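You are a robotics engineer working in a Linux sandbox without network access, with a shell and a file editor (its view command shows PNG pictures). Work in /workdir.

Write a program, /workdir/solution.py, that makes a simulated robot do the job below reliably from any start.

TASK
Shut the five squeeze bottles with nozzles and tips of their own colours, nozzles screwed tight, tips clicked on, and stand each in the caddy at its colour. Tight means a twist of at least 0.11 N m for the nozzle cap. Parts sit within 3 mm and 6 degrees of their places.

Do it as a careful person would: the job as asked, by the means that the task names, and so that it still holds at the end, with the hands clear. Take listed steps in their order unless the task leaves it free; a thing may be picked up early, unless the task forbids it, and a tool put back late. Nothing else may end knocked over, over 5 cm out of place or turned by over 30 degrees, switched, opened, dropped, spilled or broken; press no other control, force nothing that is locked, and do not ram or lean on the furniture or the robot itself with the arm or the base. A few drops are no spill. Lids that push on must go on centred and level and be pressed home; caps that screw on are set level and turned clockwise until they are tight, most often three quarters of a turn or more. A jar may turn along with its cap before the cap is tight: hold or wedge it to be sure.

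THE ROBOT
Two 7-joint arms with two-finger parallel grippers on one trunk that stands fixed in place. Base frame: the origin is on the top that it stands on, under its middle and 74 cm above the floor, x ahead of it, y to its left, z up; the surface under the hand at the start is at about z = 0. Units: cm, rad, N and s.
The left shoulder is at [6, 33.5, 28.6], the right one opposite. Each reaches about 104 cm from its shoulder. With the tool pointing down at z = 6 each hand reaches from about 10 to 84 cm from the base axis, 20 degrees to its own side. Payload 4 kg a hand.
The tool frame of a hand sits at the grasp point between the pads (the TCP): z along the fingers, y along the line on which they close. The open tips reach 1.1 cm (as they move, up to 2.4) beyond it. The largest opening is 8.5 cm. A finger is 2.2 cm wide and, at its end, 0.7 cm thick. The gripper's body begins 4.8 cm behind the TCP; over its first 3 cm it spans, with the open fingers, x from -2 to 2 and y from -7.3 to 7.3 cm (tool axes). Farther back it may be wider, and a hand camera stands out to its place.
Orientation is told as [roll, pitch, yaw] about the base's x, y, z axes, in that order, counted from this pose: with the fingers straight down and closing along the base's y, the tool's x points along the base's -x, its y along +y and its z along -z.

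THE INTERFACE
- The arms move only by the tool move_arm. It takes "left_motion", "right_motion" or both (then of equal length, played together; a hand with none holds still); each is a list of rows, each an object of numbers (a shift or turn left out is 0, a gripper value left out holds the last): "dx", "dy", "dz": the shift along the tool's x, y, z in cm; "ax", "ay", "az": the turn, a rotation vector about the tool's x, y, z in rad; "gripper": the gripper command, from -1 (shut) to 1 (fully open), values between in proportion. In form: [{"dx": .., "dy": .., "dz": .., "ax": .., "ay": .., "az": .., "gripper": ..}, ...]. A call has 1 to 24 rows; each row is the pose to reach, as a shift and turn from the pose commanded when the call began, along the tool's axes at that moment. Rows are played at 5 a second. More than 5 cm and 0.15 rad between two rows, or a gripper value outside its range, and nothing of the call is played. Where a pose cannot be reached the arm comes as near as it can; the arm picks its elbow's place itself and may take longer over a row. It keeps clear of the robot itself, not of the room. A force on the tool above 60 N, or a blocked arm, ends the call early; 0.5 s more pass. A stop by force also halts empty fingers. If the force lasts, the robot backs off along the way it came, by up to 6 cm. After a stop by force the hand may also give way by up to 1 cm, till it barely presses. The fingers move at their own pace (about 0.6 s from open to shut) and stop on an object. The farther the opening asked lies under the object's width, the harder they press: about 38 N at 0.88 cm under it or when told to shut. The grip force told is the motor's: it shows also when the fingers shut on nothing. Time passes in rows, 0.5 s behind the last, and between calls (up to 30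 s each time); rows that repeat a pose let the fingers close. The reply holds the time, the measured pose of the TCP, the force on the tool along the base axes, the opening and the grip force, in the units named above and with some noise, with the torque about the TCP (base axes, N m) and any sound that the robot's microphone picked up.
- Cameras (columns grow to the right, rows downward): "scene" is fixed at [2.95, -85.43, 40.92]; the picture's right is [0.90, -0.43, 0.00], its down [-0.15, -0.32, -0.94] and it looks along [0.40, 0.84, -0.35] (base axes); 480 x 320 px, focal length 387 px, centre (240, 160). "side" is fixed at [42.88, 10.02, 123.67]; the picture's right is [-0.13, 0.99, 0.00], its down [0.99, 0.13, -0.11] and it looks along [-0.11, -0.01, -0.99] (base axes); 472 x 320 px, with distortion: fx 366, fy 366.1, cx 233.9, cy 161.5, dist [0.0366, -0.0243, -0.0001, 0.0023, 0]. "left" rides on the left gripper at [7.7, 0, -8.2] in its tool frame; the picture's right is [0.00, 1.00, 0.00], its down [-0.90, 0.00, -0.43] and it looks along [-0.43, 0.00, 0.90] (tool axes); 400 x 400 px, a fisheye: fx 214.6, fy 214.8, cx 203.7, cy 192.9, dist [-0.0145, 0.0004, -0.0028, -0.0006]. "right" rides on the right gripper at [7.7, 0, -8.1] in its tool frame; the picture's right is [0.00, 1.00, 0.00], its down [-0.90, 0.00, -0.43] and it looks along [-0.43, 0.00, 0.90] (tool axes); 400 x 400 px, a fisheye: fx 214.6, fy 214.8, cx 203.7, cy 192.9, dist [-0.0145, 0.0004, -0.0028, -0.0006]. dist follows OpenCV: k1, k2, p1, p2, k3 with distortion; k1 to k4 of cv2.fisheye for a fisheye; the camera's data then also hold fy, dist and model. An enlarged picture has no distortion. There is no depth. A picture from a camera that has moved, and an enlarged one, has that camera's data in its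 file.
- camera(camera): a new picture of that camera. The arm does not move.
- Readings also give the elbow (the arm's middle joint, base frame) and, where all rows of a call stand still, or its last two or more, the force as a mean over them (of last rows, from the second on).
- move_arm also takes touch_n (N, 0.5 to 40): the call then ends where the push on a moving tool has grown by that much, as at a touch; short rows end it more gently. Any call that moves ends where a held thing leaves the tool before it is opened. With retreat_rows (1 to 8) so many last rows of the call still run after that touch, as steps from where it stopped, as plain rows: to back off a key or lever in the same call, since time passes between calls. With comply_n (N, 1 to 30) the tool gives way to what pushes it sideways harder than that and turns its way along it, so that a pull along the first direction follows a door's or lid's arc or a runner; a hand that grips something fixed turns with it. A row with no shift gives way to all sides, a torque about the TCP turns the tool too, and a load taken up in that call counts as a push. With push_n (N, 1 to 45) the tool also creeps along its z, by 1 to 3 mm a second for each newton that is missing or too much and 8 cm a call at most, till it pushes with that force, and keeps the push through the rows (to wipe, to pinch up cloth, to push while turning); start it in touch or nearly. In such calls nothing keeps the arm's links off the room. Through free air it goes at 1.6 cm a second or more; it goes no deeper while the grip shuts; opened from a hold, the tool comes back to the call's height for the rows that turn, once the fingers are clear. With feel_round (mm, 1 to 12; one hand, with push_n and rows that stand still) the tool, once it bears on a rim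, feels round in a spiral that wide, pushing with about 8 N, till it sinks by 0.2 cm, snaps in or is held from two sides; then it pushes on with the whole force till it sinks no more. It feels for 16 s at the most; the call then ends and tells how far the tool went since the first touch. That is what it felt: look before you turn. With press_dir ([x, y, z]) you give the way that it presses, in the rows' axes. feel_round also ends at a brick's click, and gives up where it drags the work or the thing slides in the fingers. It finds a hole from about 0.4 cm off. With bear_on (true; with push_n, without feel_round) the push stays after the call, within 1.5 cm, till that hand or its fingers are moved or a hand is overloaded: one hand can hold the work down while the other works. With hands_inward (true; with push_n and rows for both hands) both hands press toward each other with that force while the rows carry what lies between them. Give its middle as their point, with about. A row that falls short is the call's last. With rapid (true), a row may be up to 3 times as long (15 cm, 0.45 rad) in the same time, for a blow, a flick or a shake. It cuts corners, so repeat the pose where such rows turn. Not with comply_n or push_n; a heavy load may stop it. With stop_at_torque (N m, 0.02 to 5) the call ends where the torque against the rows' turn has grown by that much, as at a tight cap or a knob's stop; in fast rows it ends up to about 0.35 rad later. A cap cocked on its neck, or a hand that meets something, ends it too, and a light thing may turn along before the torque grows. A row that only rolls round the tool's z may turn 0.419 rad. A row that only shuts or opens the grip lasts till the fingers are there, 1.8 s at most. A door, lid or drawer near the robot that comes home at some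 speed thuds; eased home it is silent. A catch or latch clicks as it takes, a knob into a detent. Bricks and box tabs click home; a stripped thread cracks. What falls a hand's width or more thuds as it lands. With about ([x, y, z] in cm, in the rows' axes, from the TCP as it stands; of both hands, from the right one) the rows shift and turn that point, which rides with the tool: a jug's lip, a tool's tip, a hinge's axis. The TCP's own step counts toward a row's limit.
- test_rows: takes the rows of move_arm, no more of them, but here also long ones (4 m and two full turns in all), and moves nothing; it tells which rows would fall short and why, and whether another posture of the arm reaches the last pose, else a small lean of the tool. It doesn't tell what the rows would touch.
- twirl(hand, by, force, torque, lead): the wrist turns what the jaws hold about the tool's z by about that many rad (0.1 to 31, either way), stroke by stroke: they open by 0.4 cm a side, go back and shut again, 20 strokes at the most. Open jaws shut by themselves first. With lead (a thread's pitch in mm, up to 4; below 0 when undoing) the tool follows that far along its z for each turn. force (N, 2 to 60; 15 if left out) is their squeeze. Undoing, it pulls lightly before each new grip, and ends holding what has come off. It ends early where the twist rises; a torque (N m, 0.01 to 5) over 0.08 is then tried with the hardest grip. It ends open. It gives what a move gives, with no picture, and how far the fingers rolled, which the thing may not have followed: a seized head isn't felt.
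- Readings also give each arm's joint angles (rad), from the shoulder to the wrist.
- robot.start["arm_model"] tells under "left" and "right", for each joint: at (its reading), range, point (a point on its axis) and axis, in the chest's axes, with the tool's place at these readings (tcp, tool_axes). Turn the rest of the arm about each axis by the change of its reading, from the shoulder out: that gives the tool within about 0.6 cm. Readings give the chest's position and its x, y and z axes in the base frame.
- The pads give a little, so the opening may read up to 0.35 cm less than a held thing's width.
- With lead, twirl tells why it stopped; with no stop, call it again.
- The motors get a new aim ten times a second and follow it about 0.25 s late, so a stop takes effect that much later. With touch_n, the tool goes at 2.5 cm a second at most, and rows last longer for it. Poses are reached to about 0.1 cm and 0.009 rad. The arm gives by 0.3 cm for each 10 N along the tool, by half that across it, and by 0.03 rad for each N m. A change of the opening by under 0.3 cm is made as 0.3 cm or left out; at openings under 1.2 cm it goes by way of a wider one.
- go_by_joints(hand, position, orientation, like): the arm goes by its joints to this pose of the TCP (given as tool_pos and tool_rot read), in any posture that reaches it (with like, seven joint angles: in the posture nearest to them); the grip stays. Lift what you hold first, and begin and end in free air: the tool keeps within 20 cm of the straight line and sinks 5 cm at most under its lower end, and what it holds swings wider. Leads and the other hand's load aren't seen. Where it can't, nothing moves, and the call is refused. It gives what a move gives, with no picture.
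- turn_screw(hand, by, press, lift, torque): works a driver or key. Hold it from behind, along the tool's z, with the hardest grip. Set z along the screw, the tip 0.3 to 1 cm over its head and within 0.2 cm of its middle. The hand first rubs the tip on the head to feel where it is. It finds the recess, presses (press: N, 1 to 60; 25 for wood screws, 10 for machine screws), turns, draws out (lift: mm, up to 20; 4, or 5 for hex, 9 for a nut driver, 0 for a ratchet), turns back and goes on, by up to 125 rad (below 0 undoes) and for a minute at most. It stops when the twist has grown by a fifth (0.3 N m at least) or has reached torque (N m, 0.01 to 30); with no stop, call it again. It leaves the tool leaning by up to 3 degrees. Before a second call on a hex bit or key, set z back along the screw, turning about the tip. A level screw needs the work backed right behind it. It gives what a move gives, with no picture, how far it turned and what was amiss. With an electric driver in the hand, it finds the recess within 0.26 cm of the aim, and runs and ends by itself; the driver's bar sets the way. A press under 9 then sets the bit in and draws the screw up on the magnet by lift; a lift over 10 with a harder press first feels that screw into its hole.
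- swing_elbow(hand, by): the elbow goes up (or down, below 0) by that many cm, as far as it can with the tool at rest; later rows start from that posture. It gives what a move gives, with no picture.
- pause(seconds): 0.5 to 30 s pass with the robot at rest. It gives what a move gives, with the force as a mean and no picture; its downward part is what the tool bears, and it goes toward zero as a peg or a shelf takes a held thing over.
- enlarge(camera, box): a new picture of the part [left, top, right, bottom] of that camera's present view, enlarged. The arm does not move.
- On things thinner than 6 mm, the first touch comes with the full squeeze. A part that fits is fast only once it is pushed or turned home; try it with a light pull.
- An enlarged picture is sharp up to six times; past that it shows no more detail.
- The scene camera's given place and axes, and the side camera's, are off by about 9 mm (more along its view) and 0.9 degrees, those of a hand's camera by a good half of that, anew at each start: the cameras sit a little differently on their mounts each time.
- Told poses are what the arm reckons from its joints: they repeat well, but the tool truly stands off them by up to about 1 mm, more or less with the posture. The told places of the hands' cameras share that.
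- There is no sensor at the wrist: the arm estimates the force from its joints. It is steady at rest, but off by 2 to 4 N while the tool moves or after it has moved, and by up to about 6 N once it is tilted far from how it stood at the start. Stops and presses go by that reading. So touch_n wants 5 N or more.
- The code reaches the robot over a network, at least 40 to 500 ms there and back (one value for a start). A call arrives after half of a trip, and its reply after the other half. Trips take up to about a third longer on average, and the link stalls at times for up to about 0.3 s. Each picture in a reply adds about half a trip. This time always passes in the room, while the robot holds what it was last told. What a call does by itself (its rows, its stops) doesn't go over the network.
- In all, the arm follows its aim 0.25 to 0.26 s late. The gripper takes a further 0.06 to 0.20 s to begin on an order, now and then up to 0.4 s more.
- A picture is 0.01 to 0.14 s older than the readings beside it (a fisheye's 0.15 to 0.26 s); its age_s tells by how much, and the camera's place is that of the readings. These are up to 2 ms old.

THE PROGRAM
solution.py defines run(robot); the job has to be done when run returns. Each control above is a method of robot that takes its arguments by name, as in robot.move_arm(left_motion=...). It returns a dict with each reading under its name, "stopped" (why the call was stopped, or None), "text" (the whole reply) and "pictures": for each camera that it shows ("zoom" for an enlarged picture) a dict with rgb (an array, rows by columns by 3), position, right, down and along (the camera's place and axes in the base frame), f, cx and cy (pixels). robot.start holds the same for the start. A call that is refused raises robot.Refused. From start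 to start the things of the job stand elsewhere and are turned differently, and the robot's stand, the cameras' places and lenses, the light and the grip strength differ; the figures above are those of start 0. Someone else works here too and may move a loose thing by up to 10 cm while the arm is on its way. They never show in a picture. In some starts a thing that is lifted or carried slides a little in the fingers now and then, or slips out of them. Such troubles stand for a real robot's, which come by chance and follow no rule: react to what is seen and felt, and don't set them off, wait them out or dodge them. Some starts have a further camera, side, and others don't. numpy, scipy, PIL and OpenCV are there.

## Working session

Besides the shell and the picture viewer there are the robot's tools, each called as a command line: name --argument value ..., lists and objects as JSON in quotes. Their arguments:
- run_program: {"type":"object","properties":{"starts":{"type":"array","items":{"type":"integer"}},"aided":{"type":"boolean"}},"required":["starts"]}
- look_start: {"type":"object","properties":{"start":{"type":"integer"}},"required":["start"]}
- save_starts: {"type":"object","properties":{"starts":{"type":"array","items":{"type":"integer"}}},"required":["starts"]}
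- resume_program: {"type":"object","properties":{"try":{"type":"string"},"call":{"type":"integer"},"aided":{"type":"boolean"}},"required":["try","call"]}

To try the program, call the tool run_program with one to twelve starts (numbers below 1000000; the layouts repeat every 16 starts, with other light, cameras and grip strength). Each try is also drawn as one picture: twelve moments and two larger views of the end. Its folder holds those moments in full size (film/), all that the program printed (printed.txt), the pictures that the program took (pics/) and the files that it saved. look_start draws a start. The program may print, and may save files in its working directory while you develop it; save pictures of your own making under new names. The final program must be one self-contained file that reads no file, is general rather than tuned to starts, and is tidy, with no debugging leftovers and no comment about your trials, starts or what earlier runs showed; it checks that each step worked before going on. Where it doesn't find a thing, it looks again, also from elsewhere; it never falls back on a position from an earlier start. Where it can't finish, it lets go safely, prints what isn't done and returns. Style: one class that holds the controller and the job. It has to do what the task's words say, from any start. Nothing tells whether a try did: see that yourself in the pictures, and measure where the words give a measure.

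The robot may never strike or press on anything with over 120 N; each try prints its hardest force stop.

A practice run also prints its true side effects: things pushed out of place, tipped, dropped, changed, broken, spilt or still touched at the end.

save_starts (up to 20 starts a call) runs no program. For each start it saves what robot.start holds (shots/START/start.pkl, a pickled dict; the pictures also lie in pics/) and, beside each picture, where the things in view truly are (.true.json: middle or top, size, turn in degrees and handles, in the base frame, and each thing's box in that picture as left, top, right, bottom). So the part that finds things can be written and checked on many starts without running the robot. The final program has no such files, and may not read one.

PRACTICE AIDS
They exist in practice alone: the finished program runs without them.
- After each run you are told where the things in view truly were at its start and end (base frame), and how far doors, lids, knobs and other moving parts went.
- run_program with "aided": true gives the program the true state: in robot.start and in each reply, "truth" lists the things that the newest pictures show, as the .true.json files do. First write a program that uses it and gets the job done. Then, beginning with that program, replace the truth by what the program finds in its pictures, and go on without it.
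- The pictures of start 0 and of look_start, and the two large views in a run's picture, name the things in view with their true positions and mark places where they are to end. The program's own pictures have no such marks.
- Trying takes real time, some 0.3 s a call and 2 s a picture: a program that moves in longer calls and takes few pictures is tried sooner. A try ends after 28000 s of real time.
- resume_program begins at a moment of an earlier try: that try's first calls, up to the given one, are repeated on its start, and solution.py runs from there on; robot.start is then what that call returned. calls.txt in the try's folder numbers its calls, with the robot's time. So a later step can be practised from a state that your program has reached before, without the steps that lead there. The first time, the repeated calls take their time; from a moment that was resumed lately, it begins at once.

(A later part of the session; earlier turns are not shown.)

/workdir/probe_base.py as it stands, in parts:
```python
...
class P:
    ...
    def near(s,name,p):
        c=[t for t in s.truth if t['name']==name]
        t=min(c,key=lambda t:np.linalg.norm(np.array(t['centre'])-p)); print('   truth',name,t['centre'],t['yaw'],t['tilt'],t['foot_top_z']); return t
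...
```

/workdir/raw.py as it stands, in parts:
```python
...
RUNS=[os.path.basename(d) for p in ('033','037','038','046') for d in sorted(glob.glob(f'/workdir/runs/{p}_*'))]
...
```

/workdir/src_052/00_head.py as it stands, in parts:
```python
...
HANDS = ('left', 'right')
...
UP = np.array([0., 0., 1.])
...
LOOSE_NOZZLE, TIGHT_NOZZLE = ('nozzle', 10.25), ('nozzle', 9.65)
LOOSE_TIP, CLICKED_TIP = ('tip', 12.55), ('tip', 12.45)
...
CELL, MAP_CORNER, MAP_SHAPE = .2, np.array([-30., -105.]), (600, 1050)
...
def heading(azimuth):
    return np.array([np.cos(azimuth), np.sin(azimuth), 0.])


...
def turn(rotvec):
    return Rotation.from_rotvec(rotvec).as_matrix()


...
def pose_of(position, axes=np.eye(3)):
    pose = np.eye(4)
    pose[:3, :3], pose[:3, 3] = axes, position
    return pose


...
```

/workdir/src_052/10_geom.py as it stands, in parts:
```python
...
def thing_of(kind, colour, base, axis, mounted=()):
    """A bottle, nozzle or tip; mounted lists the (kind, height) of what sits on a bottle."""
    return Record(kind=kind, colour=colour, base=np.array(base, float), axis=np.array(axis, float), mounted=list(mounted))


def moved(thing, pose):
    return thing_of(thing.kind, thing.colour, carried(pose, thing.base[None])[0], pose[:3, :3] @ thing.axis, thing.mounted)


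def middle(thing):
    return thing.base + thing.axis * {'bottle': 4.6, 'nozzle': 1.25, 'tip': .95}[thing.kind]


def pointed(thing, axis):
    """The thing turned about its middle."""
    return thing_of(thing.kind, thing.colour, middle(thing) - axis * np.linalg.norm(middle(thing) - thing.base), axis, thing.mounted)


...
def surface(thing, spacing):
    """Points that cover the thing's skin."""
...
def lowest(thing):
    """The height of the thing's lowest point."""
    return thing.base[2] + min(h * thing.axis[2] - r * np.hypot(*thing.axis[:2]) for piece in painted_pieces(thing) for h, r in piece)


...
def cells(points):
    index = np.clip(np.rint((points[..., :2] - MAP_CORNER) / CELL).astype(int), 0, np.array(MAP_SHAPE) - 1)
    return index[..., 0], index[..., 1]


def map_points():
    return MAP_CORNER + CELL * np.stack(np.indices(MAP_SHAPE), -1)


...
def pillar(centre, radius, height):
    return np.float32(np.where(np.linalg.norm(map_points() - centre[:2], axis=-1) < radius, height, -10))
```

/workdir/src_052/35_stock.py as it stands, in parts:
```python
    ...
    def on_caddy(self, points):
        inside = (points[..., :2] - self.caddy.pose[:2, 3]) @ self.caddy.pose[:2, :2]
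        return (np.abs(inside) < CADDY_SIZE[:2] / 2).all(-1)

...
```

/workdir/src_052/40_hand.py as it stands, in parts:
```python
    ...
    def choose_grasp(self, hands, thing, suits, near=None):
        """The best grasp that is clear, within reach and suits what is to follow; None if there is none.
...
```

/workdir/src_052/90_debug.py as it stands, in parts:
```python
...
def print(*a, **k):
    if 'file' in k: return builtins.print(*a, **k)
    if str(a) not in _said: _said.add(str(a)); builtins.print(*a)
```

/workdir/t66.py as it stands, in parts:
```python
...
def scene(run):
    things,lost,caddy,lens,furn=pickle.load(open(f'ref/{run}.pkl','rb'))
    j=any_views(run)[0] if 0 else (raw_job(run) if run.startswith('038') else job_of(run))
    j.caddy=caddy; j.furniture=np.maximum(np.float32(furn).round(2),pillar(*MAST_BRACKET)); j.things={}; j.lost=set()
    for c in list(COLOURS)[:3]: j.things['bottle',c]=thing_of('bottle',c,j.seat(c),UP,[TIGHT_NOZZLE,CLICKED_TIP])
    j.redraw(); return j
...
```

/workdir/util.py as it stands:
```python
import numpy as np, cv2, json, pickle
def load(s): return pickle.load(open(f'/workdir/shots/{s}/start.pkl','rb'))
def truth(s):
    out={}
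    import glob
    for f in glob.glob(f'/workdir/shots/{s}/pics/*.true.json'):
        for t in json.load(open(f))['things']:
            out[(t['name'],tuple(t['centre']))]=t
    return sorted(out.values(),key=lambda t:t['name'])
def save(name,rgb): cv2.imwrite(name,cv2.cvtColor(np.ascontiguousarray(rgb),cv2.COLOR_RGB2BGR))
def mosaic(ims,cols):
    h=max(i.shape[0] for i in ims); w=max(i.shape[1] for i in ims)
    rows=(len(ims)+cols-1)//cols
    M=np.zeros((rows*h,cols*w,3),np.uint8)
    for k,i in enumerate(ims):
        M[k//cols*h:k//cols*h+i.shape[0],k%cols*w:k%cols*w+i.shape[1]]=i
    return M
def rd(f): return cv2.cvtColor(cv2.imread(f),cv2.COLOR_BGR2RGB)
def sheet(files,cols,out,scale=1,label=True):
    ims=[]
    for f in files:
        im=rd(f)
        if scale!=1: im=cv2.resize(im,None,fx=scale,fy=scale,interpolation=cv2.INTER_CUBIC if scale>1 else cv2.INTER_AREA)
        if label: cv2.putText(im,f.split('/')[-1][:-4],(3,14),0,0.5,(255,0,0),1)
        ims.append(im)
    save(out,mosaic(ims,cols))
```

```bash
cd /workdir && cat src/20_arm.py; cat t72.py
```

```text
class Setback(Exception):
    """A step did not work; place tells where the table needs another look, if anywhere."""

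    def __init__(self, message, place=None):
        super().__init__(message)
        self.place = place


class NoWay(Setback):
    """An arm finds no way to a pose."""


class OutOfReach(Setback):
    """A thing cannot be found or grasped as things stand."""


class BottleJob:
    """The controller of the two arms and the job that they do."""

    def __init__(self, robot):
        self.robot = robot
        self.reading = robot.start
        chest = np.array(robot.start['chest position'])
        arms = robot.start['arm_model']
        self.shoulder = {h: chest + [*arms[h]['point'][0][:2], arms[h]['point'][1][2]] for h in HANDS}
        self.posts = [(chest, 6.6, 60)] + [(self.shoulder[h], 4.6, 34) for h in HANDS]
        self.stand = np.max([pillar(*post) for post in self.posts], 0)
        self.joint_range = {h: np.array(arms[h]['range']) for h in HANDS}
        self.fisheye = {h: robot.start['pictures'][h] for h in HANDS}
        self.cast = {h: colour_cast(self.fisheye[h]['rgb']) for h in HANDS}
        self.lens_mount = {h: np.linalg.inv(self.tool(h)) @ camera_pose(self.fisheye[h]) for h in HANDS}
        self.lens_error = {h: np.eye(4) for h in HANDS}
        self.held = dict.fromkeys(HANDS)        # each hand's load, in its tool frame
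        self.grip_width = {}
        self.at_work = False                    # whether the left hand holds its bottle ready for the right one
        self.things = {}                        # what lies on the table, by kind and colour
        self.lost = set()
        self.misses = []                        # places where a closer look found nothing
        self.caddy = self.furniture = self.heights = self.swollen = None
        self.blocked = deque(maxlen=3)          # places where putting a thing down has lately failed
        self.failures = {h: deque(maxlen=12) for h in HANDS}    # poses that a hand has lately fallen short of, or missed with
        self.surveys = 0
        self.random = np.random.default_rng(0)
        self.snapped = self.giving_up = False

    # ------------------------------------------------------------------ readings and plain moves

    def call(self, control, **arguments):
        try:
            reply = getattr(self.robot, control)(**arguments)
        except self.robot.Refused as refusal:
            raise NoWay(f'{control} was refused: {refusal}') from None
        if 'left_tool_pos' in reply:
            self.reading = reply
        self.snapped |= any(sound in str(reply.get('heard')) for sound in ('snap', 'click'))
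        for hand in HANDS:
            if self.held[hand] and self.opening(hand) < self.grip_width[hand] - .7:
                thing = self.let_go(hand)
                self.lost.add(key_of(thing))
                raise Setback(f'the {thing.colour} {thing.kind} slipped out of the {hand} hand')
        return reply

    def tool(self, hand):
        axes = Rotation.from_euler('xyz', self.reading[f'{hand}_tool_rot']).as_matrix() @ FINGERS_DOWN
        return pose_of(self.reading[f'{hand}_tool_pos'], axes)

    def joints(self, hand):
        return np.array(self.reading[f'{hand}_joint angles'])

    def opening(self, hand):
        return self.reading[f'{hand}_gripper_width']

    def error_to(self, hand, pose):
        """The shift and the turn from the tool to a pose, in the tool's axes."""
        delta = np.linalg.inv(self.tool(hand)) @ pose
        return delta[:3, 3], Rotation.from_matrix(delta[:3, :3]).as_rotvec()

    def move(self, hand, pose, step=3., **options):
        """Moves in a straight line and tells why the move was stopped, if it was."""
        shift, twist = self.error_to(hand, pose)
        count = int(min(24, 1 + max(np.linalg.norm(shift) / step, np.linalg.norm(twist) / 0.12)))
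        rows = [dict(zip(('dx', 'dy', 'dz', 'ax', 'ay', 'az'), (np.r_[shift, twist] * k / count).tolist()))
                for k in range(1, count + 1)]
        return self.call('move_arm', **{f'{hand}_motion': rows}, **options)['stopped']

    def go(self, hand, pose, tolerance=None):
        """Moves through free air; with a tolerance, corrects until the reading is that near."""
        for _ in range(4):
            stopped = self.move(hand, pose)
            if stopped:
                raise Setback(f'the {hand} hand was stopped: {stopped}', self.tool(hand)[:3, 3])
            shift, twist = map(np.linalg.norm, self.error_to(hand, pose))
            if shift < (tolerance or 0.5) and twist < 0.03:
                return
        if shift > 0.5 or twist > 0.05:
            self.failures[hand].append(pose)
            raise NoWay(f'the {hand} hand falls short')

    def lift(self, hand, pose):
        """Rises to the pose and tells so; where the robot's own body is in the way, backs out along the fingers instead."""
        try:
            self.go(hand, pose)
        except NoWay:
            if self.hand_room(backed(self.tool(hand), 9), self.opening(hand)) > 0:
                self.go(hand, backed(self.tool(hand), 9))
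            return False
        return True

    def feel(self, hand, pose, step=.3):
        """Moves gently until the pose or a touch, and tells how far from the pose it ends."""
        self.move(hand, pose, step, touch_n=8)
        return np.linalg.norm(self.error_to(hand, pose)[0])

    def grip(self, hand, width):
        command = float(np.clip(2 * width / FULL_OPENING - 1, -1, 1))
        self.call('move_arm', **{f'{hand}_motion': [{'gripper': command}] * 2})
        return self.opening(hand)

    def free_hands(self):
        return [hand for hand in HANDS if not self.held[hand]]

    def load(self, hand):
        """What the hand holds, in the base frame."""
        return moved(self.held[hand], self.tool(hand))

    def take_hold(self, hand, thing):
        self.held[hand] = moved(thing, np.linalg.inv(self.tool(hand)))
        self.grip_width[hand] = self.opening(hand)

    def let_go(self, hand):
        """Counts the hand's load among the things on the table again."""
        thing = self.things[key_of(self.held[hand])] = self.load(hand)
        self.held[hand] = None
        self.at_work &= hand != 'left'
        return thing

    # ------------------------------------------------------------------ kinematics and ways

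    def inverse(self, hand, poses):
        """Joint angles (poses, postures, 7) for all elbow swings and both shoulder branches."""
        axes = poses[:, None, :3, :3]
        line = poses[:, None, :3, 3] - WRIST_TO_TCP * axes[..., 2] - self.shoulder[hand]
        length = np.linalg.norm(line, axis=-1, keepdims=True)
        along = line / length
        cosine = np.clip((UPPER_ARM ** 2 + length ** 2 - FOREARM ** 2) / (2 * UPPER_ARM * length), -1, 1)
        lean = UP + [0, .3 * SIDE[hand], 0]
        high = unit(lean - (along @ lean)[..., None] * along)
        out = np.cos(SWINGS)[:, None] * high + np.sin(SWINGS)[:, None] * np.cross(along, high)
        sine = np.sqrt(1 - cosine ** 2)
        upper, across = cosine * along + sine * out, sine * along - cosine * out
        bend = np.arccos(np.clip(np.sum(unit(line - UPPER_ARM * upper) * upper, -1), -1, 1))
        frame = np.stack([across, np.cross(upper, across), upper], -1)
        wrist = np.swapaxes(frame @ turns(1, bend), -1, -2) @ axes @ np.diag([-1., -1., 1.])

        def zyz(m, sign):
            return [np.arctan2(sign * m[..., 1, 2], sign * m[..., 0, 2]),
                    sign * np.arccos(np.clip(m[..., 2, 2], -1, 1)),
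                    np.arctan2(sign * m[..., 2, 1], -sign * m[..., 2, 0])]

        return np.stack(zyz(frame, BRANCHES) + [bend] + zyz(wrist, 1), -1) * JOINT_SIGNS[hand]

    def forward(self, hand, joints):
        """The tool's pose, and points along the middle of the arm's links, for joint angles (..., 7)."""
        a = np.moveaxis(joints * JOINT_SIGNS[hand], -1, 0)
        upper = turns(2, a[0]) @ turns(1, a[1]) @ turns(2, a[2])
        fore = upper @ turns(1, a[3])
        axes = fore @ turns(2, a[4]) @ turns(1, a[5]) @ turns(2, a[6]) @ np.diag([-1., -1., 1.])
        elbow = self.shoulder[hand] + UPPER_ARM * upper[..., 2]
        wrist = elbow + FOREARM * fore[..., 2]
        pose = np.zeros(joints.shape[:-1] + (4, 4))
        pose[..., :3, :3], pose[..., :3, 3], pose[..., 3, 3] = axes, wrist + WRIST_TO_TCP * axes[..., 2], 1
        links = [start[..., None, :] + np.array(steps)[:, None] * frame[..., None, :, 2] for start, frame, steps in (
            (elbow, upper, range(-20, 0, 5)), (elbow, fore, range(0, 31, 5)), (wrist, axes, range(0, 17, 4)))]
        return pose, np.concatenate(links, -2)

    def headroom(self, points, margin, stand_margin=None):
        """How far sets of points (..., n, 3) stay above everything, past a margin to all sides; the robot's stand has its own."""
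        margins = margin, margin + .4 if stand_margin is None else stand_margin
        if margins not in self.swollen:
            self.swollen[margins] = np.maximum(swollen(self.heights, margins[0]), swollen(self.stand, margins[1]))
        return (points[..., 2] - self.swollen[margins][cells(points)]).min(-1)

    def hand_room(self, poses, opening):
        """The headroom of the hand at these poses."""
        pads, body = hand_points(opening)
        return np.minimum(self.headroom(carried(poses, pads), PAD_MARGIN), self.headroom(carried(poses, body), BODY_MARGIN))

    def postures(self, hand, poses):
        """Joint angles at the first pose from which straight moves reach the others; best first, with costs."""
        joints = self.inverse(hand, np.array(poses))
        low, high = self.joint_range[hand].T
        margin = np.minimum(joints - low, high - joints).min((0, 2))
        smooth = np.abs(np.diff(joints, axis=0)).max((0, 2), initial=0) < 1.5
        free = (self.headroom(self.forward(hand, joints)[1], LINK_MARGIN) > 0).all(0)
        straightest = joints[..., [3, 5]].min((0, 2))
        wrist = backed(poses[0], WRIST_TO_TCP)[:3, 3]
        round_mast = max(0, min(18 - wrist[0], 18 - SIDE[hand] * wrist[1]))
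        failed = sum((np.abs(np.array(poses) - pose) < [.35, .35, .35, 2.5]).all((1, 2)).any() for pose in self.failures[hand])
        cost = (.8 * SWINGS ** 2 + .25 * np.abs(joints[0] - self.joints(hand)).max(-1) + .2 * round_mast + 2 * failed
                + 4 * np.maximum(0, .35 - margin) + 3 * np.maximum(0, .6 - straightest))
        usable = (margin > .08) & smooth & free & (straightest > .25) & (round_mast < 13)
        order = [k for k in np.argsort(cost) if usable[k]]
        return joints[0, order], cost[order]

    def outside(self, hand, joints):
        """Points on the hand and on what it holds, and along the links, at these joint angles."""
        pose, links = self.forward(hand, joints)
        points = list(hand_points(self.opening(hand))) + ([surface(self.held[hand], 1.)] if self.held[hand] else [])
        return carried(pose, np.concatenate(points)), links

    def arm_gap(self, hand, path, other=None):
        """The least distance, up to 9, between this arm along a path of joint angles and the other arm."""
        radii = (0, LINK_RADIUS)
        others = zip(self.outside(OTHER[hand], self.joints(OTHER[hand]) if other is None else other), radii)
        return min(9, *(cKDTree(theirs).query(mine.reshape(-1, 3), distance_upper_bound=9 + a + b)[0].min() - a - b
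                        for (theirs, a), (mine, b) in itertools.product(others, zip(self.outside(hand, path), radii))))

    def raised(self, hand, joints, gap):
        """Joint angles step by step straight up from these, as far as the arm goes and keeps the gap to the other one."""
        low, high = self.joint_range[hand].T
        pose, found = self.forward(hand, joints)[0], [joints]
        for options in self.inverse(hand, np.array([shifted(pose, UP * rise) for rise in range(5, 31, 5)])):
            nearest = options[np.argmin(np.abs(options - found[-1]).sum(1))]
            if (np.abs(nearest - found[-1]).max() > .8 or np.minimum(nearest - low, high - nearest).min() < .03
                    or self.arm_gap(hand, nearest) < gap):
                break
            found.append(nearest)
        return found

    def way(self, hand, goal, gap):
        """Corners in joint space that lead to the goal, clear of the room and by the gap of the other arm.

        The first corner lies straight over the tool, and the last one over the goal.  Gives None if no way is found.
        """
        held, (low, high) = self.held[hand], self.joint_range[hand].T
        loose = held and held.mounted and held.mounted[-1] in (LOOSE_NOZZLE, LOOSE_TIP) and stands(self.load(hand))
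        rear = min(REARMOST, self.outside(hand, np.array([self.joints(hand), goal]))[0][..., 0].min() - 3)

        def clear(a, b, margin):
            path = between([a, b])
            points, links = self.outside(hand, path)
            return (self.headroom(points, margin, margin - 1).min() > 0 and points[..., 0].min() > rear
                    and self.headroom(links, LINK_RADIUS + margin, 2 + margin).min() > 0
                    and not (loose and (self.forward(hand, path)[0][:, 2, :3] @ held.axis).min() < .8)
                    and (gap == -np.inf or self.arm_gap(hand, path) > gap))

        for margin in (3., 1.2):
            ahead, behind = ([[joints] for joints in self.raised(hand, end, gap) if clear(joints, joints, margin)]
                             for end in (self.joints(hand), goal))
            for i, k in sorted(np.ndindex(len(ahead), len(behind)), key=lambda pair: sum(pair) + .1 * max(pair)):
                if clear(ahead[i][0], behind[k][0], margin):
                    return ahead[i] + behind[k]
            for scatter in np.linspace(.2, 1, 300 if ahead and behind else 0):
                first, last = (tree[self.random.integers(len(tree))] for tree in (ahead, behind))
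                via = first[-1] + self.random.random() * (last[0] - first[-1]) + self.random.normal(0, scatter, 7)
                via = np.clip(via, np.maximum(low + .1, [-4, -4, -4, .4, -4, .3, -4]), high - .1)
                reached, leads_on = clear(first[-1], via, margin), clear(via, last[0], margin)
                if reached and leads_on:
                    return first + [via] + last
                if reached:
                    ahead.append(first + [via])
                if leads_on:
                    behind.append([via] + last)
        return None

    def go_by_joints(self, hand, joints, splits=4):
        """Goes along a straight leg in joint space; in halves where it is long or refused."""
        start, pose = self.joints(hand), self.forward(hand, joints)[0]
        with warnings.catch_warnings():
            warnings.simplefilter('ignore')
            angles = Rotation.from_matrix(pose[:3, :3] @ FINGERS_DOWN).as_euler('xyz')
        if np.abs(joints - start)[:6].max() < 1.3 or splits < 3:
            try:
                stopped = self.call('go_by_joints', hand=hand, position=pose[:3, 3].tolist(),
                                    orientation=angles.tolist(), like=joints.tolist())['stopped']
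            except NoWay:
                if not splits:
                    raise
            else:
                if stopped:
                    raise Setback(f'the {hand} arm was stopped: {stopped}', self.tool(hand)[:3, 3])
                return
        for corner in ((start + joints) / 2, joints):
            self.go_by_joints(hand, corner, splits - 1)

    def follow_way(self, hand, goal):
        """Takes the arm to just over the goal, past the other arm; tells whether that worked."""
        start_gap, goal_gap = (self.arm_gap(hand, joints) for joints in (self.joints(hand), goal))
        way = goal_gap > 1 and self.way(hand, goal, min(3, start_gap - .3, goal_gap - .3))
        if not way:
            return False
        try:
            if np.abs(way[0] - self.joints(hand)).max() > .01 and not self.lift(hand, self.forward(hand, way[0])[0]):
                return False
            for corner in way[1:]:
                self.go_by_joints(hand, corner)
        except NoWay:
            return False
        return True

    def travel(self, hand, poses, together=False):
        """Takes the arm to the first pose, in a posture that also reaches the others.

        The other arm makes way where it has to, unless both are to work together.
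        """
        options = self.inverse(hand, np.array(poses))
        for goal in self.postures(hand, poses)[0][:4]:
            shift, twist = self.error_to(hand, poses[0])
            near = np.hypot(*shift[:2]) < 2.5 and np.linalg.norm(twist) < .3 and np.abs(goal - self.joints(hand)).max() < .8
            if not together:
                work = options[:, np.argmin(np.abs(options[0] - goal).sum(1))]
                way = [] if near else self.way(hand, goal, -np.inf)
                if way is None:
                    continue
                path = np.r_[between([self.joints(hand), *way, goal]), work]
                if self.arm_gap(hand, path) < 5 and not self.make_way(OTHER[hand], path) and self.arm_gap(hand, work) < 3:
                    continue
            if near or self.follow_way(hand, goal):
                return self.go(hand, poses[0])
        self.failures[hand].append(poses[0])
        raise NoWay(f'the {hand} arm finds no way')

    def make_way(self, hand, path=None):
        """Parks the arm on its own side, clear of a path that the other arm is to take; tells whether that worked.

        The hand turns only about the vertical.
        """
        tool, options = self.tool(hand), []
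        for x, y, z, spin in itertools.product((22, 34, 44), (32, 48, 64), (32, 44), np.arange(8) * np.pi / 4):
            place = pose_of([x, y * SIDE[hand], z], turn(spin * UP) @ tool[:3, :3])
            joints, costs = self.postures(hand, [place])
            if len(joints) and self.hand_room(place, FULL_OPENING) > 8:
                options.append((costs[0] + np.linalg.norm(place[:3, 3] - tool[:3, 3]) / 40, joints[0], place))
        options.sort(key=lambda option: option[0])
        clear = (option for gap in (7, 4) for option in options if path is None or self.arm_gap(OTHER[hand], path, option[1]) > gap)
        for _, joints, place in itertools.islice(clear, 4):
            if self.follow_way(hand, joints):
                self.go(hand, place)
                return True
        return False

    # ------------------------------------------------------------------ pictures

    def enlarge(self, hand, box):
        shot = self.call('enlarge', camera=hand, box=[int(round(v)) for v in box])['pictures']['zoom']
        return Record(hand=hand, rgb=shot['rgb'], f=shot['f'], centre=np.array([shot['cx'], shot['cy']]),
                      told=camera_pose(shot), hands=[(self.tool(h), self.opening(h)) for h in HANDS])

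    def wide_view(self, hand):
        """Four enlarged quarters of the middle of the camera's view, joined into one picture."""
        self.call('pause', seconds=.5)
        cx, cy = self.fisheye[hand]['cx'], self.fisheye[hand]['cy']
        size, f = 840, 500.
        joined = np.zeros((size, size, 3), np.uint8)
        for sx, sy in itertools.product((-1, 1), (-1, 1)):
            tile = self.enlarge(hand, [*np.minimum([cx - sx, cy - sy], [cx + sx * 134, cy + sy * 134]),
                                       *np.maximum([cx - sx, cy - sy], [cx + sx * 134, cy + sy * 134])])
            scale = f / tile.f
            warp = np.c_[scale * np.eye(2), size / 2 - scale * tile.centre]
            part = np.s_[(sy > 0) * size // 2:(1 + (sy > 0)) * size // 2, (sx > 0) * size // 2:(1 + (sx > 0)) * size // 2]
            joined[part] = cv2.warpAffine(tile.rgb, warp, (size, size))[part]
        return Record(hand=hand, rgb=joined, f=f, centre=np.full(2, size / 2), told=tile.told)

    def close_view(self, hand, point, radius):
        """An enlarged picture of the ball of that radius round the point."""
        self.call('pause', seconds=.5)
        x, y, z = self.tool(hand)[:3, :3].T @ (point - self.tool(hand)[:3, 3]) - LENS
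        seen = np.array([y, -x * np.cos(LENS_SLANT) - z * np.sin(LENS_SLANT), z * np.cos(LENS_SLANT) - x * np.sin(LENS_SLANT)])
        camera = self.fisheye[hand]
        off = np.hypot(*seen[:2]) + 1e-9
        middle = [camera['cx'], camera['cy']] + camera['f'] * np.arctan2(off, seen[2]) * seen[:2] / off
        half = np.clip(camera['f'] * radius / np.linalg.norm(seen), 30, 120)
        middle = np.clip(middle, half, np.array(camera['rgb'].shape[1::-1]) - half)
        return self.enlarge(hand, [*(middle - half), *(middle + half)])

"""Dry jobs with one thing dropped near the robot's stand: python t72.py KIND SEED N"""
from t66 import *
from dry import Dry
import collections,io
_r=Dry.recover
def recover(s,sb):
    s.count['sb']+=1
    if s.count['sb']>3: raise KeyboardInterrupt
    _r(s,sb)
Dry.recover=recover
def setup(run,dropped):
    j=scene(run); j.__class__=Dry; j.notes=[]; j.count=collections.Counter(); j.robot=Kinematic(j)
    for h in HANDS: j.robot.put(h,j.joints(h))
    rng=np.random.default_rng(5); j.things[key_of(dropped)]=dropped; j.redraw()
    for kind in SHAPES:
        if kind!=dropped.kind:
            place=j.stations(7 if kind=='bottle' else 4)[1]; t=thing_of(kind,'purple',place,UP if kind=='bottle' else heading(1.))
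            t.base[2]+=place[2]-lowest(t); j.things[kind,'purple']=t; j.redraw()
    return j
def play(run,t):
    j=setup(run,t); out=io.StringIO(); t0=time.process_time()
    with contextlib.redirect_stdout(sys.stdout if os.environ.get('V') else out):
        with contextlib.suppress(KeyboardInterrupt): j.finish('purple')
    print(run,middle(t),t.axis,'OK' if j.in_caddy('purple') else 'FAIL','cpu %.0f'%(time.process_time()-t0),dict(collections.Counter(out.getvalue().splitlines())),j.notes[:4],flush=True)
if __name__=='__main__':
    R=[r for r in RUNS if r.startswith('033')]
    if sys.argv[1]=='case':
        axis=heading(np.radians(101)); play('033_start3',thing_of('bottle','purple',np.array([-6.9,9.5,2.05])-5.5*axis,axis))
    else:
        kind=sys.argv[1]; rng=np.random.default_rng(int(sys.argv[2]))
        for k in range(int(sys.argv[3])):
            run=R[rng.integers(len(R))]; j=scene(run)
            while True:
                t=thing_of(kind,'purple',np.r_[rng.uniform((-9,-45),(20,45)),0],heading(rng.uniform(0,7))); P=surface(t,.4); under=j.heights[cells(P)]
                d=min(np.linalg.norm(P[:,:2]-c,axis=1).min()-4.5 for c in ((0,0),(6,33.5),(6,-33.5)))
                if (under.max()<.5 or under.max()==11 and np.sort(np.unique(under))[-2]<.5) and 0<d<float(sys.argv[4]) and middle(t)[0]>-8: break
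            t.base[2]-=lowest(t); play(run,t)
```

View /workdir/runs/052_start4014/film.png

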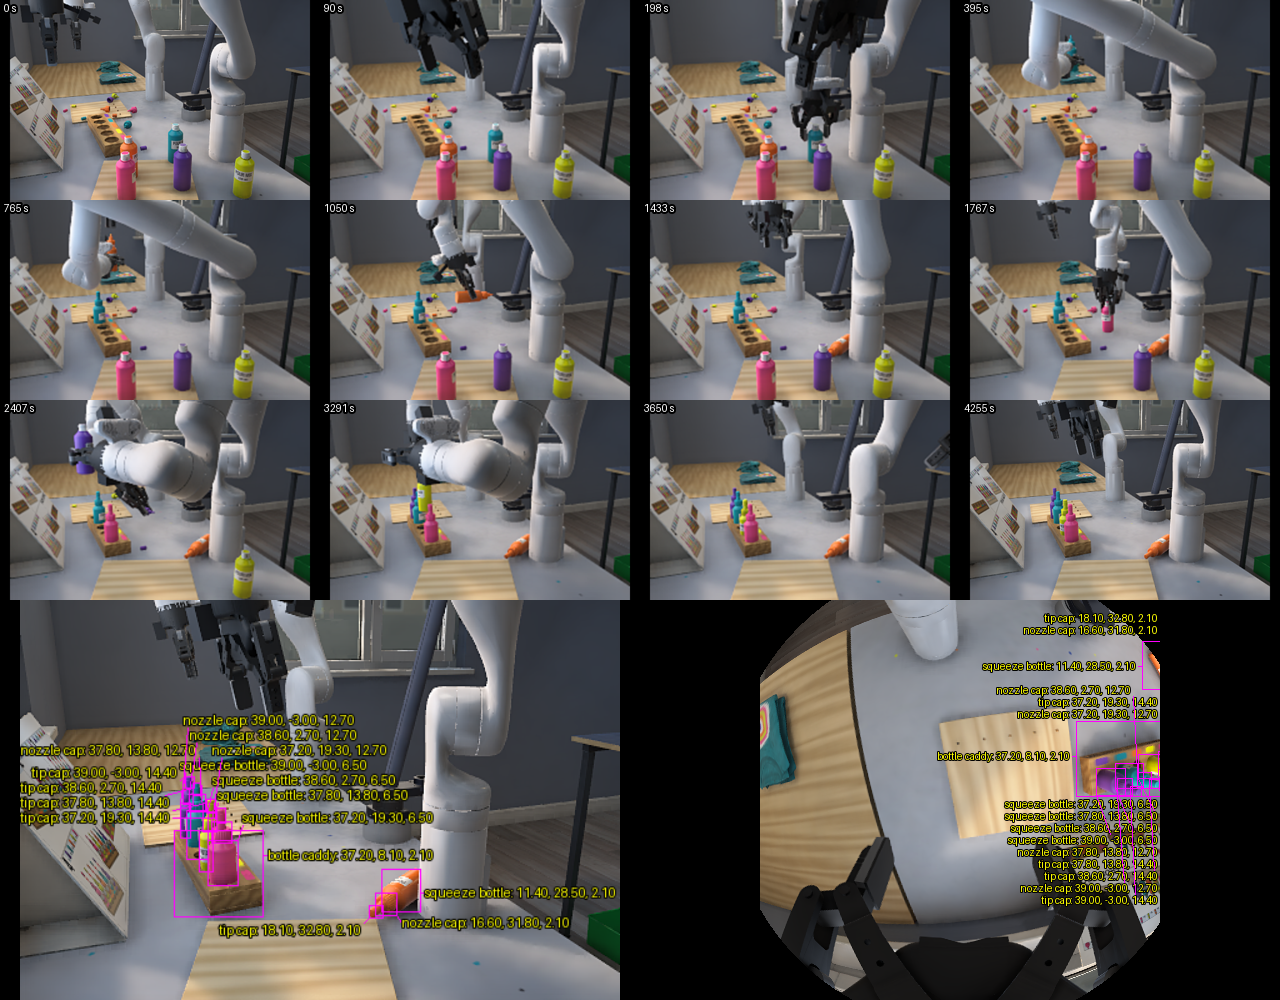

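```bash
cd /workdir && cat src/35_stock.py; cat dry.py; cat t66.py; nproc
```

```text
    # ------------------------------------------------------------------ taking stock

    def redraw(self, without=None):
        """Draws the height map anew from all that is known."""
        self.heights, self.swollen = self.furniture.astype(np.float32), {}
        if self.caddy:
            self.heights[self.on_caddy(map_points())] = CADDY_SIZE[2]
        for key, thing in self.things.items():
            if key != without and key not in self.lost:
                points = surface(thing, .18)
                np.maximum.at(self.heights, cells(points), points[:, 2])

    def on_caddy(self, points):
        inside = (points[..., :2] - self.caddy.pose[:2, 3]) @ self.caddy.pose[:2, :2]
        return (np.abs(inside) < CADDY_SIZE[:2] / 2).all(-1)

    def look_from(self, hand, pose):
        """A list of the wide view from that pose, empty if the arm cannot get there."""
        if self.hand_room(pose, FULL_OPENING) < 2 or not len(self.postures(hand, [pose])[0]):
            return []
        try:
            self.travel(hand, [pose])
        except NoWay:
            return []
        return [self.wide_view(hand)]

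    def survey(self):
        """Wide views of the whole table by the free hands, from somewhat different places each time."""
        shift = np.sin(np.array([2., 4., 5.]) * self.surveys) * [4, 6, 25]
        self.surveys += 1
        views = []
        for hand in ('right', 'left'):
            if not self.held[hand]:
                self.grip(hand, FULL_OPENING)
                for *place, slant in SURVEY:
                    x, y, azimuth = (place + shift) * [1, SIDE[hand], SIDE[hand]]
                    pose = viewpoint(np.array([x, y, 0]), np.radians(azimuth), np.radians(slant), 42 + abs(slant) / 4.5)
                    views += self.look_from(hand, pose)
        return views

    def look_around(self, point, slant=20, distance=42):
        """Wide views of a place from three sides, by the nearer hand; by a free one if there is any."""
        free = self.free_hands()
        hand = min(free, key=lambda h: np.linalg.norm(point - self.shoulder[h]), default='right')
        if free:
            self.grip(hand, FULL_OPENING)
        views, sides = [], []
        while len(views) < 3:
            options = []
            for azimuth in np.arange(12) * np.pi / 6:
                pose = viewpoint(point, azimuth, np.radians(slant), distance)
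                costs = self.postures(hand, [pose])[1]
                if len(costs) and all(heading(azimuth) @ heading(side) < .6 for side in sides):
                    options.append((costs[0], azimuth, pose))
            if not options:
                break
            _, azimuth, pose = min(options, key=lambda option: option[0])
            sides.append(azimuth)
            views += self.look_from(hand, pose)
        return views

    def first_look(self):
        """Calibrates the cameras and finds the furniture and the things of the job."""
        self.furniture = np.interp(map_points()[..., 0], [50, 60, 70, 71], [14, 28, 28, 150])
        self.redraw()
        views = []
        for _ in range(3):
            views += self.survey()
            leaflet = self.find_leaflet(views, self.calibrate(views))
            self.caddy = leaflet and self.find_caddy(views)
            if self.caddy:
                break
        else:
            raise Setback('the leaflet or the caddy was not found')
        self.things = {(kind, colour): thing_of(kind, colour, WORK_FOOT, UP) for kind in SHAPES for colour in COLOURS}
        self.lost = set(self.things)
        self.furniture = np.max([leaflet.heights, self.find_wall(views, leaflet.foot + LEAFLET_SIZE[1]),
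                                 self.find_boards(views), pillar(*MAST_BRACKET)], 0)
        self.update(views)

    def support(self, thing):
        """The height of the surface that the thing rests on: by the map, and by its own height where that is in doubt."""
        points = surface(thing, .3)
        contact = points[points[:, 2] < lowest(thing) + .25].mean(0)
        under = self.furniture[cells(contact + (1.3 if thing.kind == 'bottle' else .9) * CIRCLE[::6])]
        levels = {BOARD_HEIGHT if 0 < height < 2.5 else 0 for height in under}
        if self.on_caddy(contact):
            levels = [CADDY_FLOOR, CADDY_SIZE[2]] + ([] if stands(thing) else list(levels))
        return min(levels, key=lambda level: abs(level - lowest(thing)))

    def settled(self, thing, views, support):
        """The thing brought to rest on its support, along the line on which the views see it."""
        level = levelled(thing)
        sight = np.sum([unit(self.camera(view)[:3, 3] - middle(thing)) for view in views], 0)
        level.base += sight / sight[2] * (support - lowest(level))
        return level

    def shown(self, thing, views):
        """The largest share of the thing at which one of the views shows its colour."""
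        points = surface(thing, RADIUS[thing.kind] / 2)
        return max((self.coverage(view, thing.colour, points) for view in views), default=0)

    def find(self, like, views):
        """The likeliest place of a thing in these views, and how well it fits there."""
        larger = [self.things[key] for key in [(kind, like.colour) for kind in SHAPES if RADIUS[kind] > RADIUS[like.kind]]
                  if key in self.things and key not in self.lost]
        larger += [self.load(hand) for hand in HANDS if self.held[hand]]
        low, high = PICTURE_AREA[like.kind]
        best = None, 0.
        for point, area, seen_in in self.spots(views, like.colour):
            if not low < area < high or (like.kind != 'bottle' and point[2] > 6.5):
                continue
            for thing, share in self.locate(like, point, views):
                level = levelled(thing)
                support = self.support(level)
                gap = abs(lowest(level) - support) / (2 if like.kind == 'bottle' else 1)
                if gap > .9 or any(np.linalg.norm(surface(other, .5) - middle(thing), axis=1).min() < .5 for other in larger):
                    continue
                score = (share + .25 * (like.kind == 'bottle') - .5 * gap ** 2 - max(0, .6 - self.shown(thing, views))
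                         - .1 * (0 < level.axis[2] < 1) - .002 * np.linalg.norm(middle(thing) - middle(like))
                         - .15 * sum(key == key_of(like) and np.linalg.norm(at - middle(thing)) < 1.5 for key, at in self.misses))
                if score > best[1]:
                    best = self.settled(thing, seen_in, support), score
        return best

    def update(self, views):
        """Looks in the views for all that is lost, or is not seen where it should be."""
        for kind, colour in itertools.product(SHAPES, COLOURS):
            key = kind, colour
            if key in self.things and (key in self.lost or self.shown(self.things[key], views) < .35):
                thing, score = self.find(self.things[key], views)
                if score > (.35 if key in self.lost else .6):
                    self.things[key] = thing
                    if key in self.lost and thing.mounted and thing.mounted[-1] in (LOOSE_NOZZLE, LOOSE_TIP):
                        if self.shown(taken_apart(thing)[-1], views) < .75 * self.shown(taken_apart(thing)[0], views):
                            self.part_fell_off(thing, thing.base)
                    self.lost.discard(key)
        self.redraw()

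    def part_fell_off(self, bottle, where):
        kind, _ = bottle.mounted.pop()
        self.things[kind, bottle.colour] = thing_of(kind, bottle.colour, where, UP)
        self.lost.add((kind, bottle.colour))

    def doubt(self, key):
        """Counts a thing as lost, and its last place against it, since a paint stain may have been taken for it."""
        self.misses.append((key, middle(self.things[key])))
        self.lost.add(key)

    def search(self, key):
        """Finds a thing again: round the place where it last was, then all over the table."""
        self.lost.add(key)
        self.update(self.look_around(middle(self.things[key]) * [1, 1, 0]))
        if key in self.lost:
            self.update(self.survey())
        if key in self.lost:
            self.misses = [miss for miss in self.misses if miss[0] != key]
            raise OutOfReach(f'the {key[1]} {key[0]} was not found')

    def take_stock(self, place):
        """Looks afresh at a place and at the caddy, since things may have been moved."""
        centre = self.caddy.pose[:3, 3] + CADDY_SIZE[2] * UP
        views = self.look_around(centre, 25, 44)
        if np.linalg.norm((place - centre)[:2]) > 12:
            views += self.look_around(place * [1, 1, 0])
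        caddy = self.find_caddy(views)
        if not caddy and np.median(self.labels_seen(views, self.caddy.pose)) < .6:
            caddy = self.find_caddy(views + self.survey())
        caddy = caddy or self.caddy
        for key, thing in self.things.items():
            if self.on_caddy(thing.base) and self.shown(thing, views) < .8:
                self.things[key] = moved(thing, caddy.pose @ np.linalg.inv(self.caddy.pose))
        self.caddy = caddy
        self.update(views)

    def examine(self, thing, views):
        """The thing as close views show it, or None if it is not about where it should be."""
        leeway = .3, .3, .003 if abs(thing.axis[2]) == 1 else .06
        (seen,), share = max((self.track([way], views, [leeway]) for way in look_alikes(thing)), key=lambda result: result[1])
        if share < .4 or self.shown(seen, views) < .2:
            return None
        seen = self.settled(self.right_way_round(seen, views), views, self.support(thing))
        near = np.linalg.norm(middle(seen) - middle(thing)) < (1.8 if thing.kind == 'bottle' else 1.)
        return seen if near else None

    def stations(self, radius):
        """Free and flat places on the table, the handiest first."""
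        heights = np.maximum(self.heights, self.stand)
        steps = cv2.morphologyEx(heights, cv2.MORPH_GRADIENT, np.ones((3, 3), np.uint8)) > 0
        flat, low = (CELL * cv2.distanceTransform(np.uint8(~mask), cv2.DIST_L2, 5)
                     for mask in (steps | (heights > 1), heights > 4.15))
        places = np.array([(x, y, 0.) for x in np.arange(15, 47) for y in np.arange(-30, 47)])
        at = cells(places)
        places[:, 2] = heights[at]
        cost = (np.linalg.norm(places - [27, -4, 0], axis=1) / 25 + .3 * np.maximum(0, radius + 2.5 - flat[at])
                + .2 * np.maximum(0, 11 - low[at]) + 100 * (flat[at] < radius)
                + 2 * sum(np.linalg.norm(places - place, axis=1) < 7 for place in self.blocked))
        chosen = []
        while len(chosen) < 8 and cost.min() < 100:
            chosen.append(places[cost.argmin()])
            cost[np.linalg.norm(places - chosen[-1], axis=1) < 7] = 100
        return chosen
"""Dry run of the job with perception stubbed: python dry.py RUN [seed]"""
from dev import *
import os, collections
class Dry(BottleJob):
    def close_view(s,*a): return None
    def wide_view(s,*a): return None
    def examine(s,thing,views): return thing
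    def check_load(s,hand): pass
    def fit_to_both(s,things,*a): return things
    def sight_hole(s,*a): return True
    def sits_on(s,*a): return False
    def take_stock(s,place): s.look_around(s.caddy.pose[:3,3]+4*UP,25,44)
    def update(s,views): pass
    def look_at_work(s):
        b=s.load('left')
        return s.load('right') if s.held['right'] else b.mounted and taken_apart(b)[1]
    def close_on(s,hand,*w): s.grip(hand,min(w)); return True
    def feel(s,hand,pose,step=.3):
        s.move(hand,pose,3); s.snapped=s.held['left'] is None and s.opening(hand)<.1; return 0
    def screw_on(s):
        s.grasp_top(True,True); s.grip('right',4.6); s.go('right',backed(s.tool('right'),13)); s.held['left'].mounted=[TIGHT_NOZZLE]
    def press_tip(s,colour):
        key='bottle',colour
        f=lambda hand,held: held.axis[2]<-.99
        if not s.approach(HANDS,key,f): return s.rearrange(HANDS,key,f)
        s.things[key].mounted[-1]=CLICKED_TIP
    def rearrange(s,hands,key,suits):
        s.notes.append(f'R:{key[0][0]}-{key[1]}')
        if os.environ.get('V'): print('rearrange',key,s.things[key].base,s.things[key].axis,'at work',s.at_work,flush=True)
        if s.notes.count(s.notes[-1])==4: pickle.dump({k:v for k,v in vars(s).items() if k not in ('robot','first_look','swollen')},open('stuck.pkl','wb'))
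        return super().rearrange(hands,key,suits)
    def relocate(s,key,h):
        r=super().relocate(key,h)
        if r and s.notes[-1]!=f'R:{key[0][0]}-{key[1]}': s.notes.append(f'UNBLOCK:{key[0][0]}-{key[1]}')
        return r
    def order(s):
        r=super().order(); s.notes.append('/'.join(c[:2] for c in r)); return r
    def make_way(s,*a):
        r=super().make_way(*a); s.count['park' if r else 'NOPARK']+=1; return r
    def way(s,hand,goal,gap):
        t=time.process_time(); r=super().way(hand,goal,gap); s.count['NOWAY' if not r else 'via' if len(r)>2 else 'direct']+=1
        if not r and os.environ.get('V'): print([[(round(s.headroom(s.outside(hand,q)[0],1.2,.1),1),round(s.headroom(s.outside(hand,q)[1],6,5.1),1)) for q in s.raised(hand,e,gap)] for e in (s.joints(hand),goal)],'noway',hand,gap,s.joints(hand),goal,s.tool(hand)[:3,3],s.forward(hand,goal)[0][:3,3],s.tool(OTHER[hand])[:3,3])
        return r
def scatter(j,seed):
    rng=np.random.default_rng(seed); old=j.things; j.things={}; j.lost=set(); j.redraw()
    for kind in SHAPES:
        for colour in COLOURS:
            for _ in range(9999):
                lo,hi=((3,3),(43,70)) if kind=='bottle' else ((10,-60),(60,22))
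                p=np.r_[rng.uniform(lo,hi),0]; up=rng.random()<(.65 if kind=='bottle' else .05)
                axis=(UP if kind=='bottle' or rng.random()<.5 else -UP) if up else heading(rng.uniform(0,7))
                if kind=='nozzle' and not up and rng.random()<.15: axis=unit(axis-.49*UP)
                t=thing_of(kind,colour,p,axis); P=surface(t,.3); H=np.maximum(j.heights,j.stand)
                near=H[cells((P[::3,None]+(1.2 if kind=='bottle' else .7)*CIRCLE[::9]).reshape(-1,3))]; under=H[cells(P)]
                if near.max()<1 and np.ptp(under)==0:
                    t.base[2]+=under[0]-lowest(t); j.things[kind,colour]=t; j.redraw(); break
def dry(run,seed=None):
    j=fresh(run); j.__class__=Dry; j.notes=[]; j.count=collections.Counter(); t=time.process_time()
    if seed is not None: scatter(j,seed)
    for h in HANDS: j.robot.put(h,j.joints(h))
    j.first_look=lambda: None
    import io; out=io.StringIO()
    with contextlib.redirect_stdout(sys.stdout if os.environ.get('V') else out): j.run()
    lines=collections.Counter(out.getvalue().splitlines())
    print(run,seed,'cpu %.0f gap %.1f'%(time.process_time()-t,j.robot.mingap),dict(j.count),' '.join(j.notes[:12]),'|','; '.join(f'{k} x{n}' if n>1 else k for k,n in lines.items())[:500].replace('all five bottles are shut and stand in the caddy','OK'),flush=True)
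    return j
RUNS=[r for r in sorted(os.listdir('runs')) if os.path.exists(f'runs/{r}/room.pkl') and glob.glob(f'runs/{r}/views/state*')]
if __name__=='__main__':
    for a in sys.argv[1:]:
        if a.startswith('s'): dry([r for r in RUNS if r<'033'][int(a[1:])%len([r for r in RUNS if r<'033'])],int(a[1:]))
        else: dry([r for r in RUNS if r.endswith('start'+a)][-1])
"""Share of places at which a lying thing cannot be grasped, near the end of a job."""
from raw import *
def scene(run):
    things,lost,caddy,lens,furn=pickle.load(open(f'ref/{run}.pkl','rb'))
    j=any_views(run)[0] if 0 else (raw_job(run) if run.startswith('038') else job_of(run))
    j.caddy=caddy; j.furniture=np.maximum(np.float32(furn).round(2),pillar(*MAST_BRACKET)); j.things={}; j.lost=set()
    for c in list(COLOURS)[:3]: j.things['bottle',c]=thing_of('bottle',c,j.seat(c),UP,[TIGHT_NOZZLE,CLICKED_TIP])
    j.redraw(); return j
def trial(j,kind,rng):
    while True:
        p=np.r_[rng.uniform((3,-40),(56,55)),0]; t=thing_of(kind,'purple',p,heading(rng.uniform(0,7))); P=surface(t,.4); under=np.maximum(j.heights,j.stand)[cells(P)]
        if under.max()<1 and np.ptp(under)==0: t.base[2]+=under[0]-lowest(t); return t
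if __name__=='__main__':
    kind=sys.argv[1]; out=[]
    for run in [r for r in RUNS if r.startswith('033')][::2]:
        j=scene(run); rng=np.random.default_rng(1)
        for _ in range(int(sys.argv[2])):
            t=trial(j,kind,rng); g=j.choose_grasp(HANDS,t,anyhow); out.append((run,t,g and g.cost))
            if not g:
                P=surface(t,.4); near=lambda m: (CELL*cv2.distanceTransform(np.uint8(~m),cv2.DIST_L2,5))[cells(P)].min()
                print(run,middle(t),t.axis,'stand %.1f caddy %.1f tall %.1f'%(near(j.stand>0),near(j.on_caddy(map_points())),near((j.furniture>3)&(map_points()[...,0]>20))),flush=True)
    print(kind,'ungraspable %.3f'%np.mean([c is None for _,_,c in out]))
2
```

```bash
cd /workdir && export OMP_NUM_THREADS=1 OPENBLAS_NUM_THREADS=1 && cat mk.sh; sed -n 1,30p dev.py; sed -n 1,12p raw.py
cat > t80.py <<'EOF'
"""Things that have rolled until they touch something: python t80.py KIND SEED N"""
from t66 import *
import collections
def true_stand(): return np.max([pillar(np.array([0,0.]),4.6,60)]+[pillar(np.array([6,s*33.5]),4.6,34) for s in (1,-1)],0)
def rolled(j,kind,rng,mounted=()):
    H=np.maximum(np.where(j.heights==11,0,j.heights),true_stand())
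    def hits(t):
        P=surface(t,.35); return (H[cells(P)]>P[:,2]+.05).any()
    while True:
        t=thing_of(kind,'purple',np.r_[rng.uniform((8,-30),(45,45)),0],heading(rng.uniform(0,7)),mounted); P=surface(t,.4); under=H[cells(P)]
        if under.max()>.5: continue
        t.base[2]-=lowest(t); way=np.cross(UP,t.axis)*rng.choice([-1,1])
        for k in range(300):
            n=moved(t,pose_of(.1*way))
            if hits(n): break
            t=n
        else: continue
        if middle(t)[0]<-7: continue
        for k in range(int(rng.uniform(0,1.3)*40)):
            for s in (1,-1,0):
                if not s: break
                n=moved(pointed(t,turn(s*.025*UP)@t.axis),pose_of(.04*way))
                if not hits(n): t=n; break
            if not s: break
        return t
def against(j,t):
    P=surface(t,.4); near=lambda m: (CELL*cv2.distanceTransform(np.uint8(~m),cv2.DIST_L2,5))[cells(P)].min()
    d={'stand':near(true_stand()>0),'caddy':near(j.on_caddy(map_points())),'tall':near((j.furniture>1.5)&(map_points()[...,0]>20)),'board':near((j.furniture>.5)&(j.furniture<1.5))}
    return min(d,key=d.get)
R=[r for r in RUNS if r.startswith('033')]
if __name__=='__main__':
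    kind=sys.argv[1]; rng=np.random.default_rng(int(sys.argv[2])); tot=collections.Counter(); bad=collections.Counter(); cases=[]
    for k in range(int(sys.argv[3])):
        run=R[rng.integers(len(R))]; j=scene(run)
        mounted=[[],[TIGHT_NOZZLE],[TIGHT_NOZZLE,CLICKED_TIP]][rng.choice(3,p=[.5,.15,.35])] if kind=='bottle' else []
        t=rolled(j,kind,rng,mounted); w=against(j,t); g=j.choose_grasp(HANDS,t,anyhow); tot[w]+=1; bad[w]+=not g
        if not g: cases.append((run,t,w))
    print(kind,{w:f'{bad[w]}/{tot[w]}' for w in tot})
    pickle.dump(cases,open(f'bad_{kind}_{sys.argv[2]}.pkl','wb'))
EOF
(timeout 550 python t80.py bottle 1 120 &  timeout 270 python t80.py tip 1 50; timeout 270 python t80.py nozzle 1 50; wait)
```

```text
#!/bin/bash
# usage: mk.sh [extra file]  -> development build
cd /workdir; cat src/[0-9]*.py $1 > solution.py; python -m py_compile solution.py
import glob,pickle,time,sys
from util import save,mosaic
exec(''.join(open(f).read() for f in sorted(glob.glob('/workdir/src/[0-8]*.py'))))
np.set_printoptions(precision=2,suppress=True,linewidth=220)
class Fake:
    Refused=KeyError
def data(f):
    D=pickle.load(open(f,'rb')); r=Fake(); r.start=D['start']; j=BottleJob(r)
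    return j,[Record(**v) for v in D['wide']],[(t,[Record(**v) for v in vs]) for t,vs in D['close']],D['truth']
FILES=sorted(glob.glob('/workdir/runs/01[56]_*/data.pkl'))
def overlay(j,v,things,size=400,width=.25):
    im=v.rgb.copy(); k=size/len(im); im=cv2.resize(im,(size,size),interpolation=cv2.INTER_AREA if k<1 else cv2.INTER_CUBIC)
    if not hasattr(v,'hands'): v.hands=[]
    def dots(P,c):
        for p in ((j.project(v,P)+.5)*k).astype(int):
            if (p>=0).all() and (p<size).all(): im[p[1],p[0]]=c
    for col in {t.colour for t in things}:
        th=[t for t in things if t.colour==col]
        L,n=j.edges(v,th,width); dots(L[:,:3]+10*L[:,3:6],(0,255,0)); dots(j.silhouette(v,th)[0],(255,0,0))
    return im
import util
def view(run,n):
    d=pickle.load(open(f'/workdir/runs/{run}/views/{n}.pkl','rb')); d['rgb']=cv2.imdecode(d.pop('png'),1); d.pop('hsv',0); return Record(**d)
def job_of(run):
    r=Fake(); r.start=pickle.load(open(f'/workdir/runs/{run}/views/start.pkl','rb')); return BottleJob(r)
def look(run,cached=True):
    import os
    j=job_of(run); V=[view(run,n) for n in range(1,15)]; j.survey=lambda: V
    f=f'/workdir/runs/{run}/cal.pkl'
    if cached and os.path.exists(f):
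"""Views of un-aided runs, rebuilt from their pictures."""
from dev import *
import json,os
def pic(run,n):
    f=f'/workdir/runs/{run}/pics/{n:03d}_zoom'
    d=json.load(open(f+'.json')); d['rgb']=util.rd(f+'.png'); return d
def numbers(run): return sorted(int(f.split('_')[0]) for f in os.listdir(f'/workdir/runs/{run}/pics') if f.endswith('zoom.png'))
def groups(run):
    ns=numbers(run); out=[]; k=0
    C=[json.load(open(f'/workdir/runs/{run}/pics/{n:03d}_zoom.json')) for n in ns]
    while k<len(ns):
        tile=k+3<len(ns) and all(np.abs(np.subtract(C[k+i]['position'],C[k]['position'])).max()<.1 for i in range(4)) and C[k]['cx']>350 or k+3<len(ns) and C[k]['cx']>350 and C[k]['cy']>350
tip {'caddy': '14/14', 'board': '7/24', 'stand': '11/12'}
nozzle {'caddy': '12/16', 'board': '3/22', 'stand': '10/12'}
bottle {'stand': '23/52', 'caddy': '10/23', 'board': '5/45'}
```

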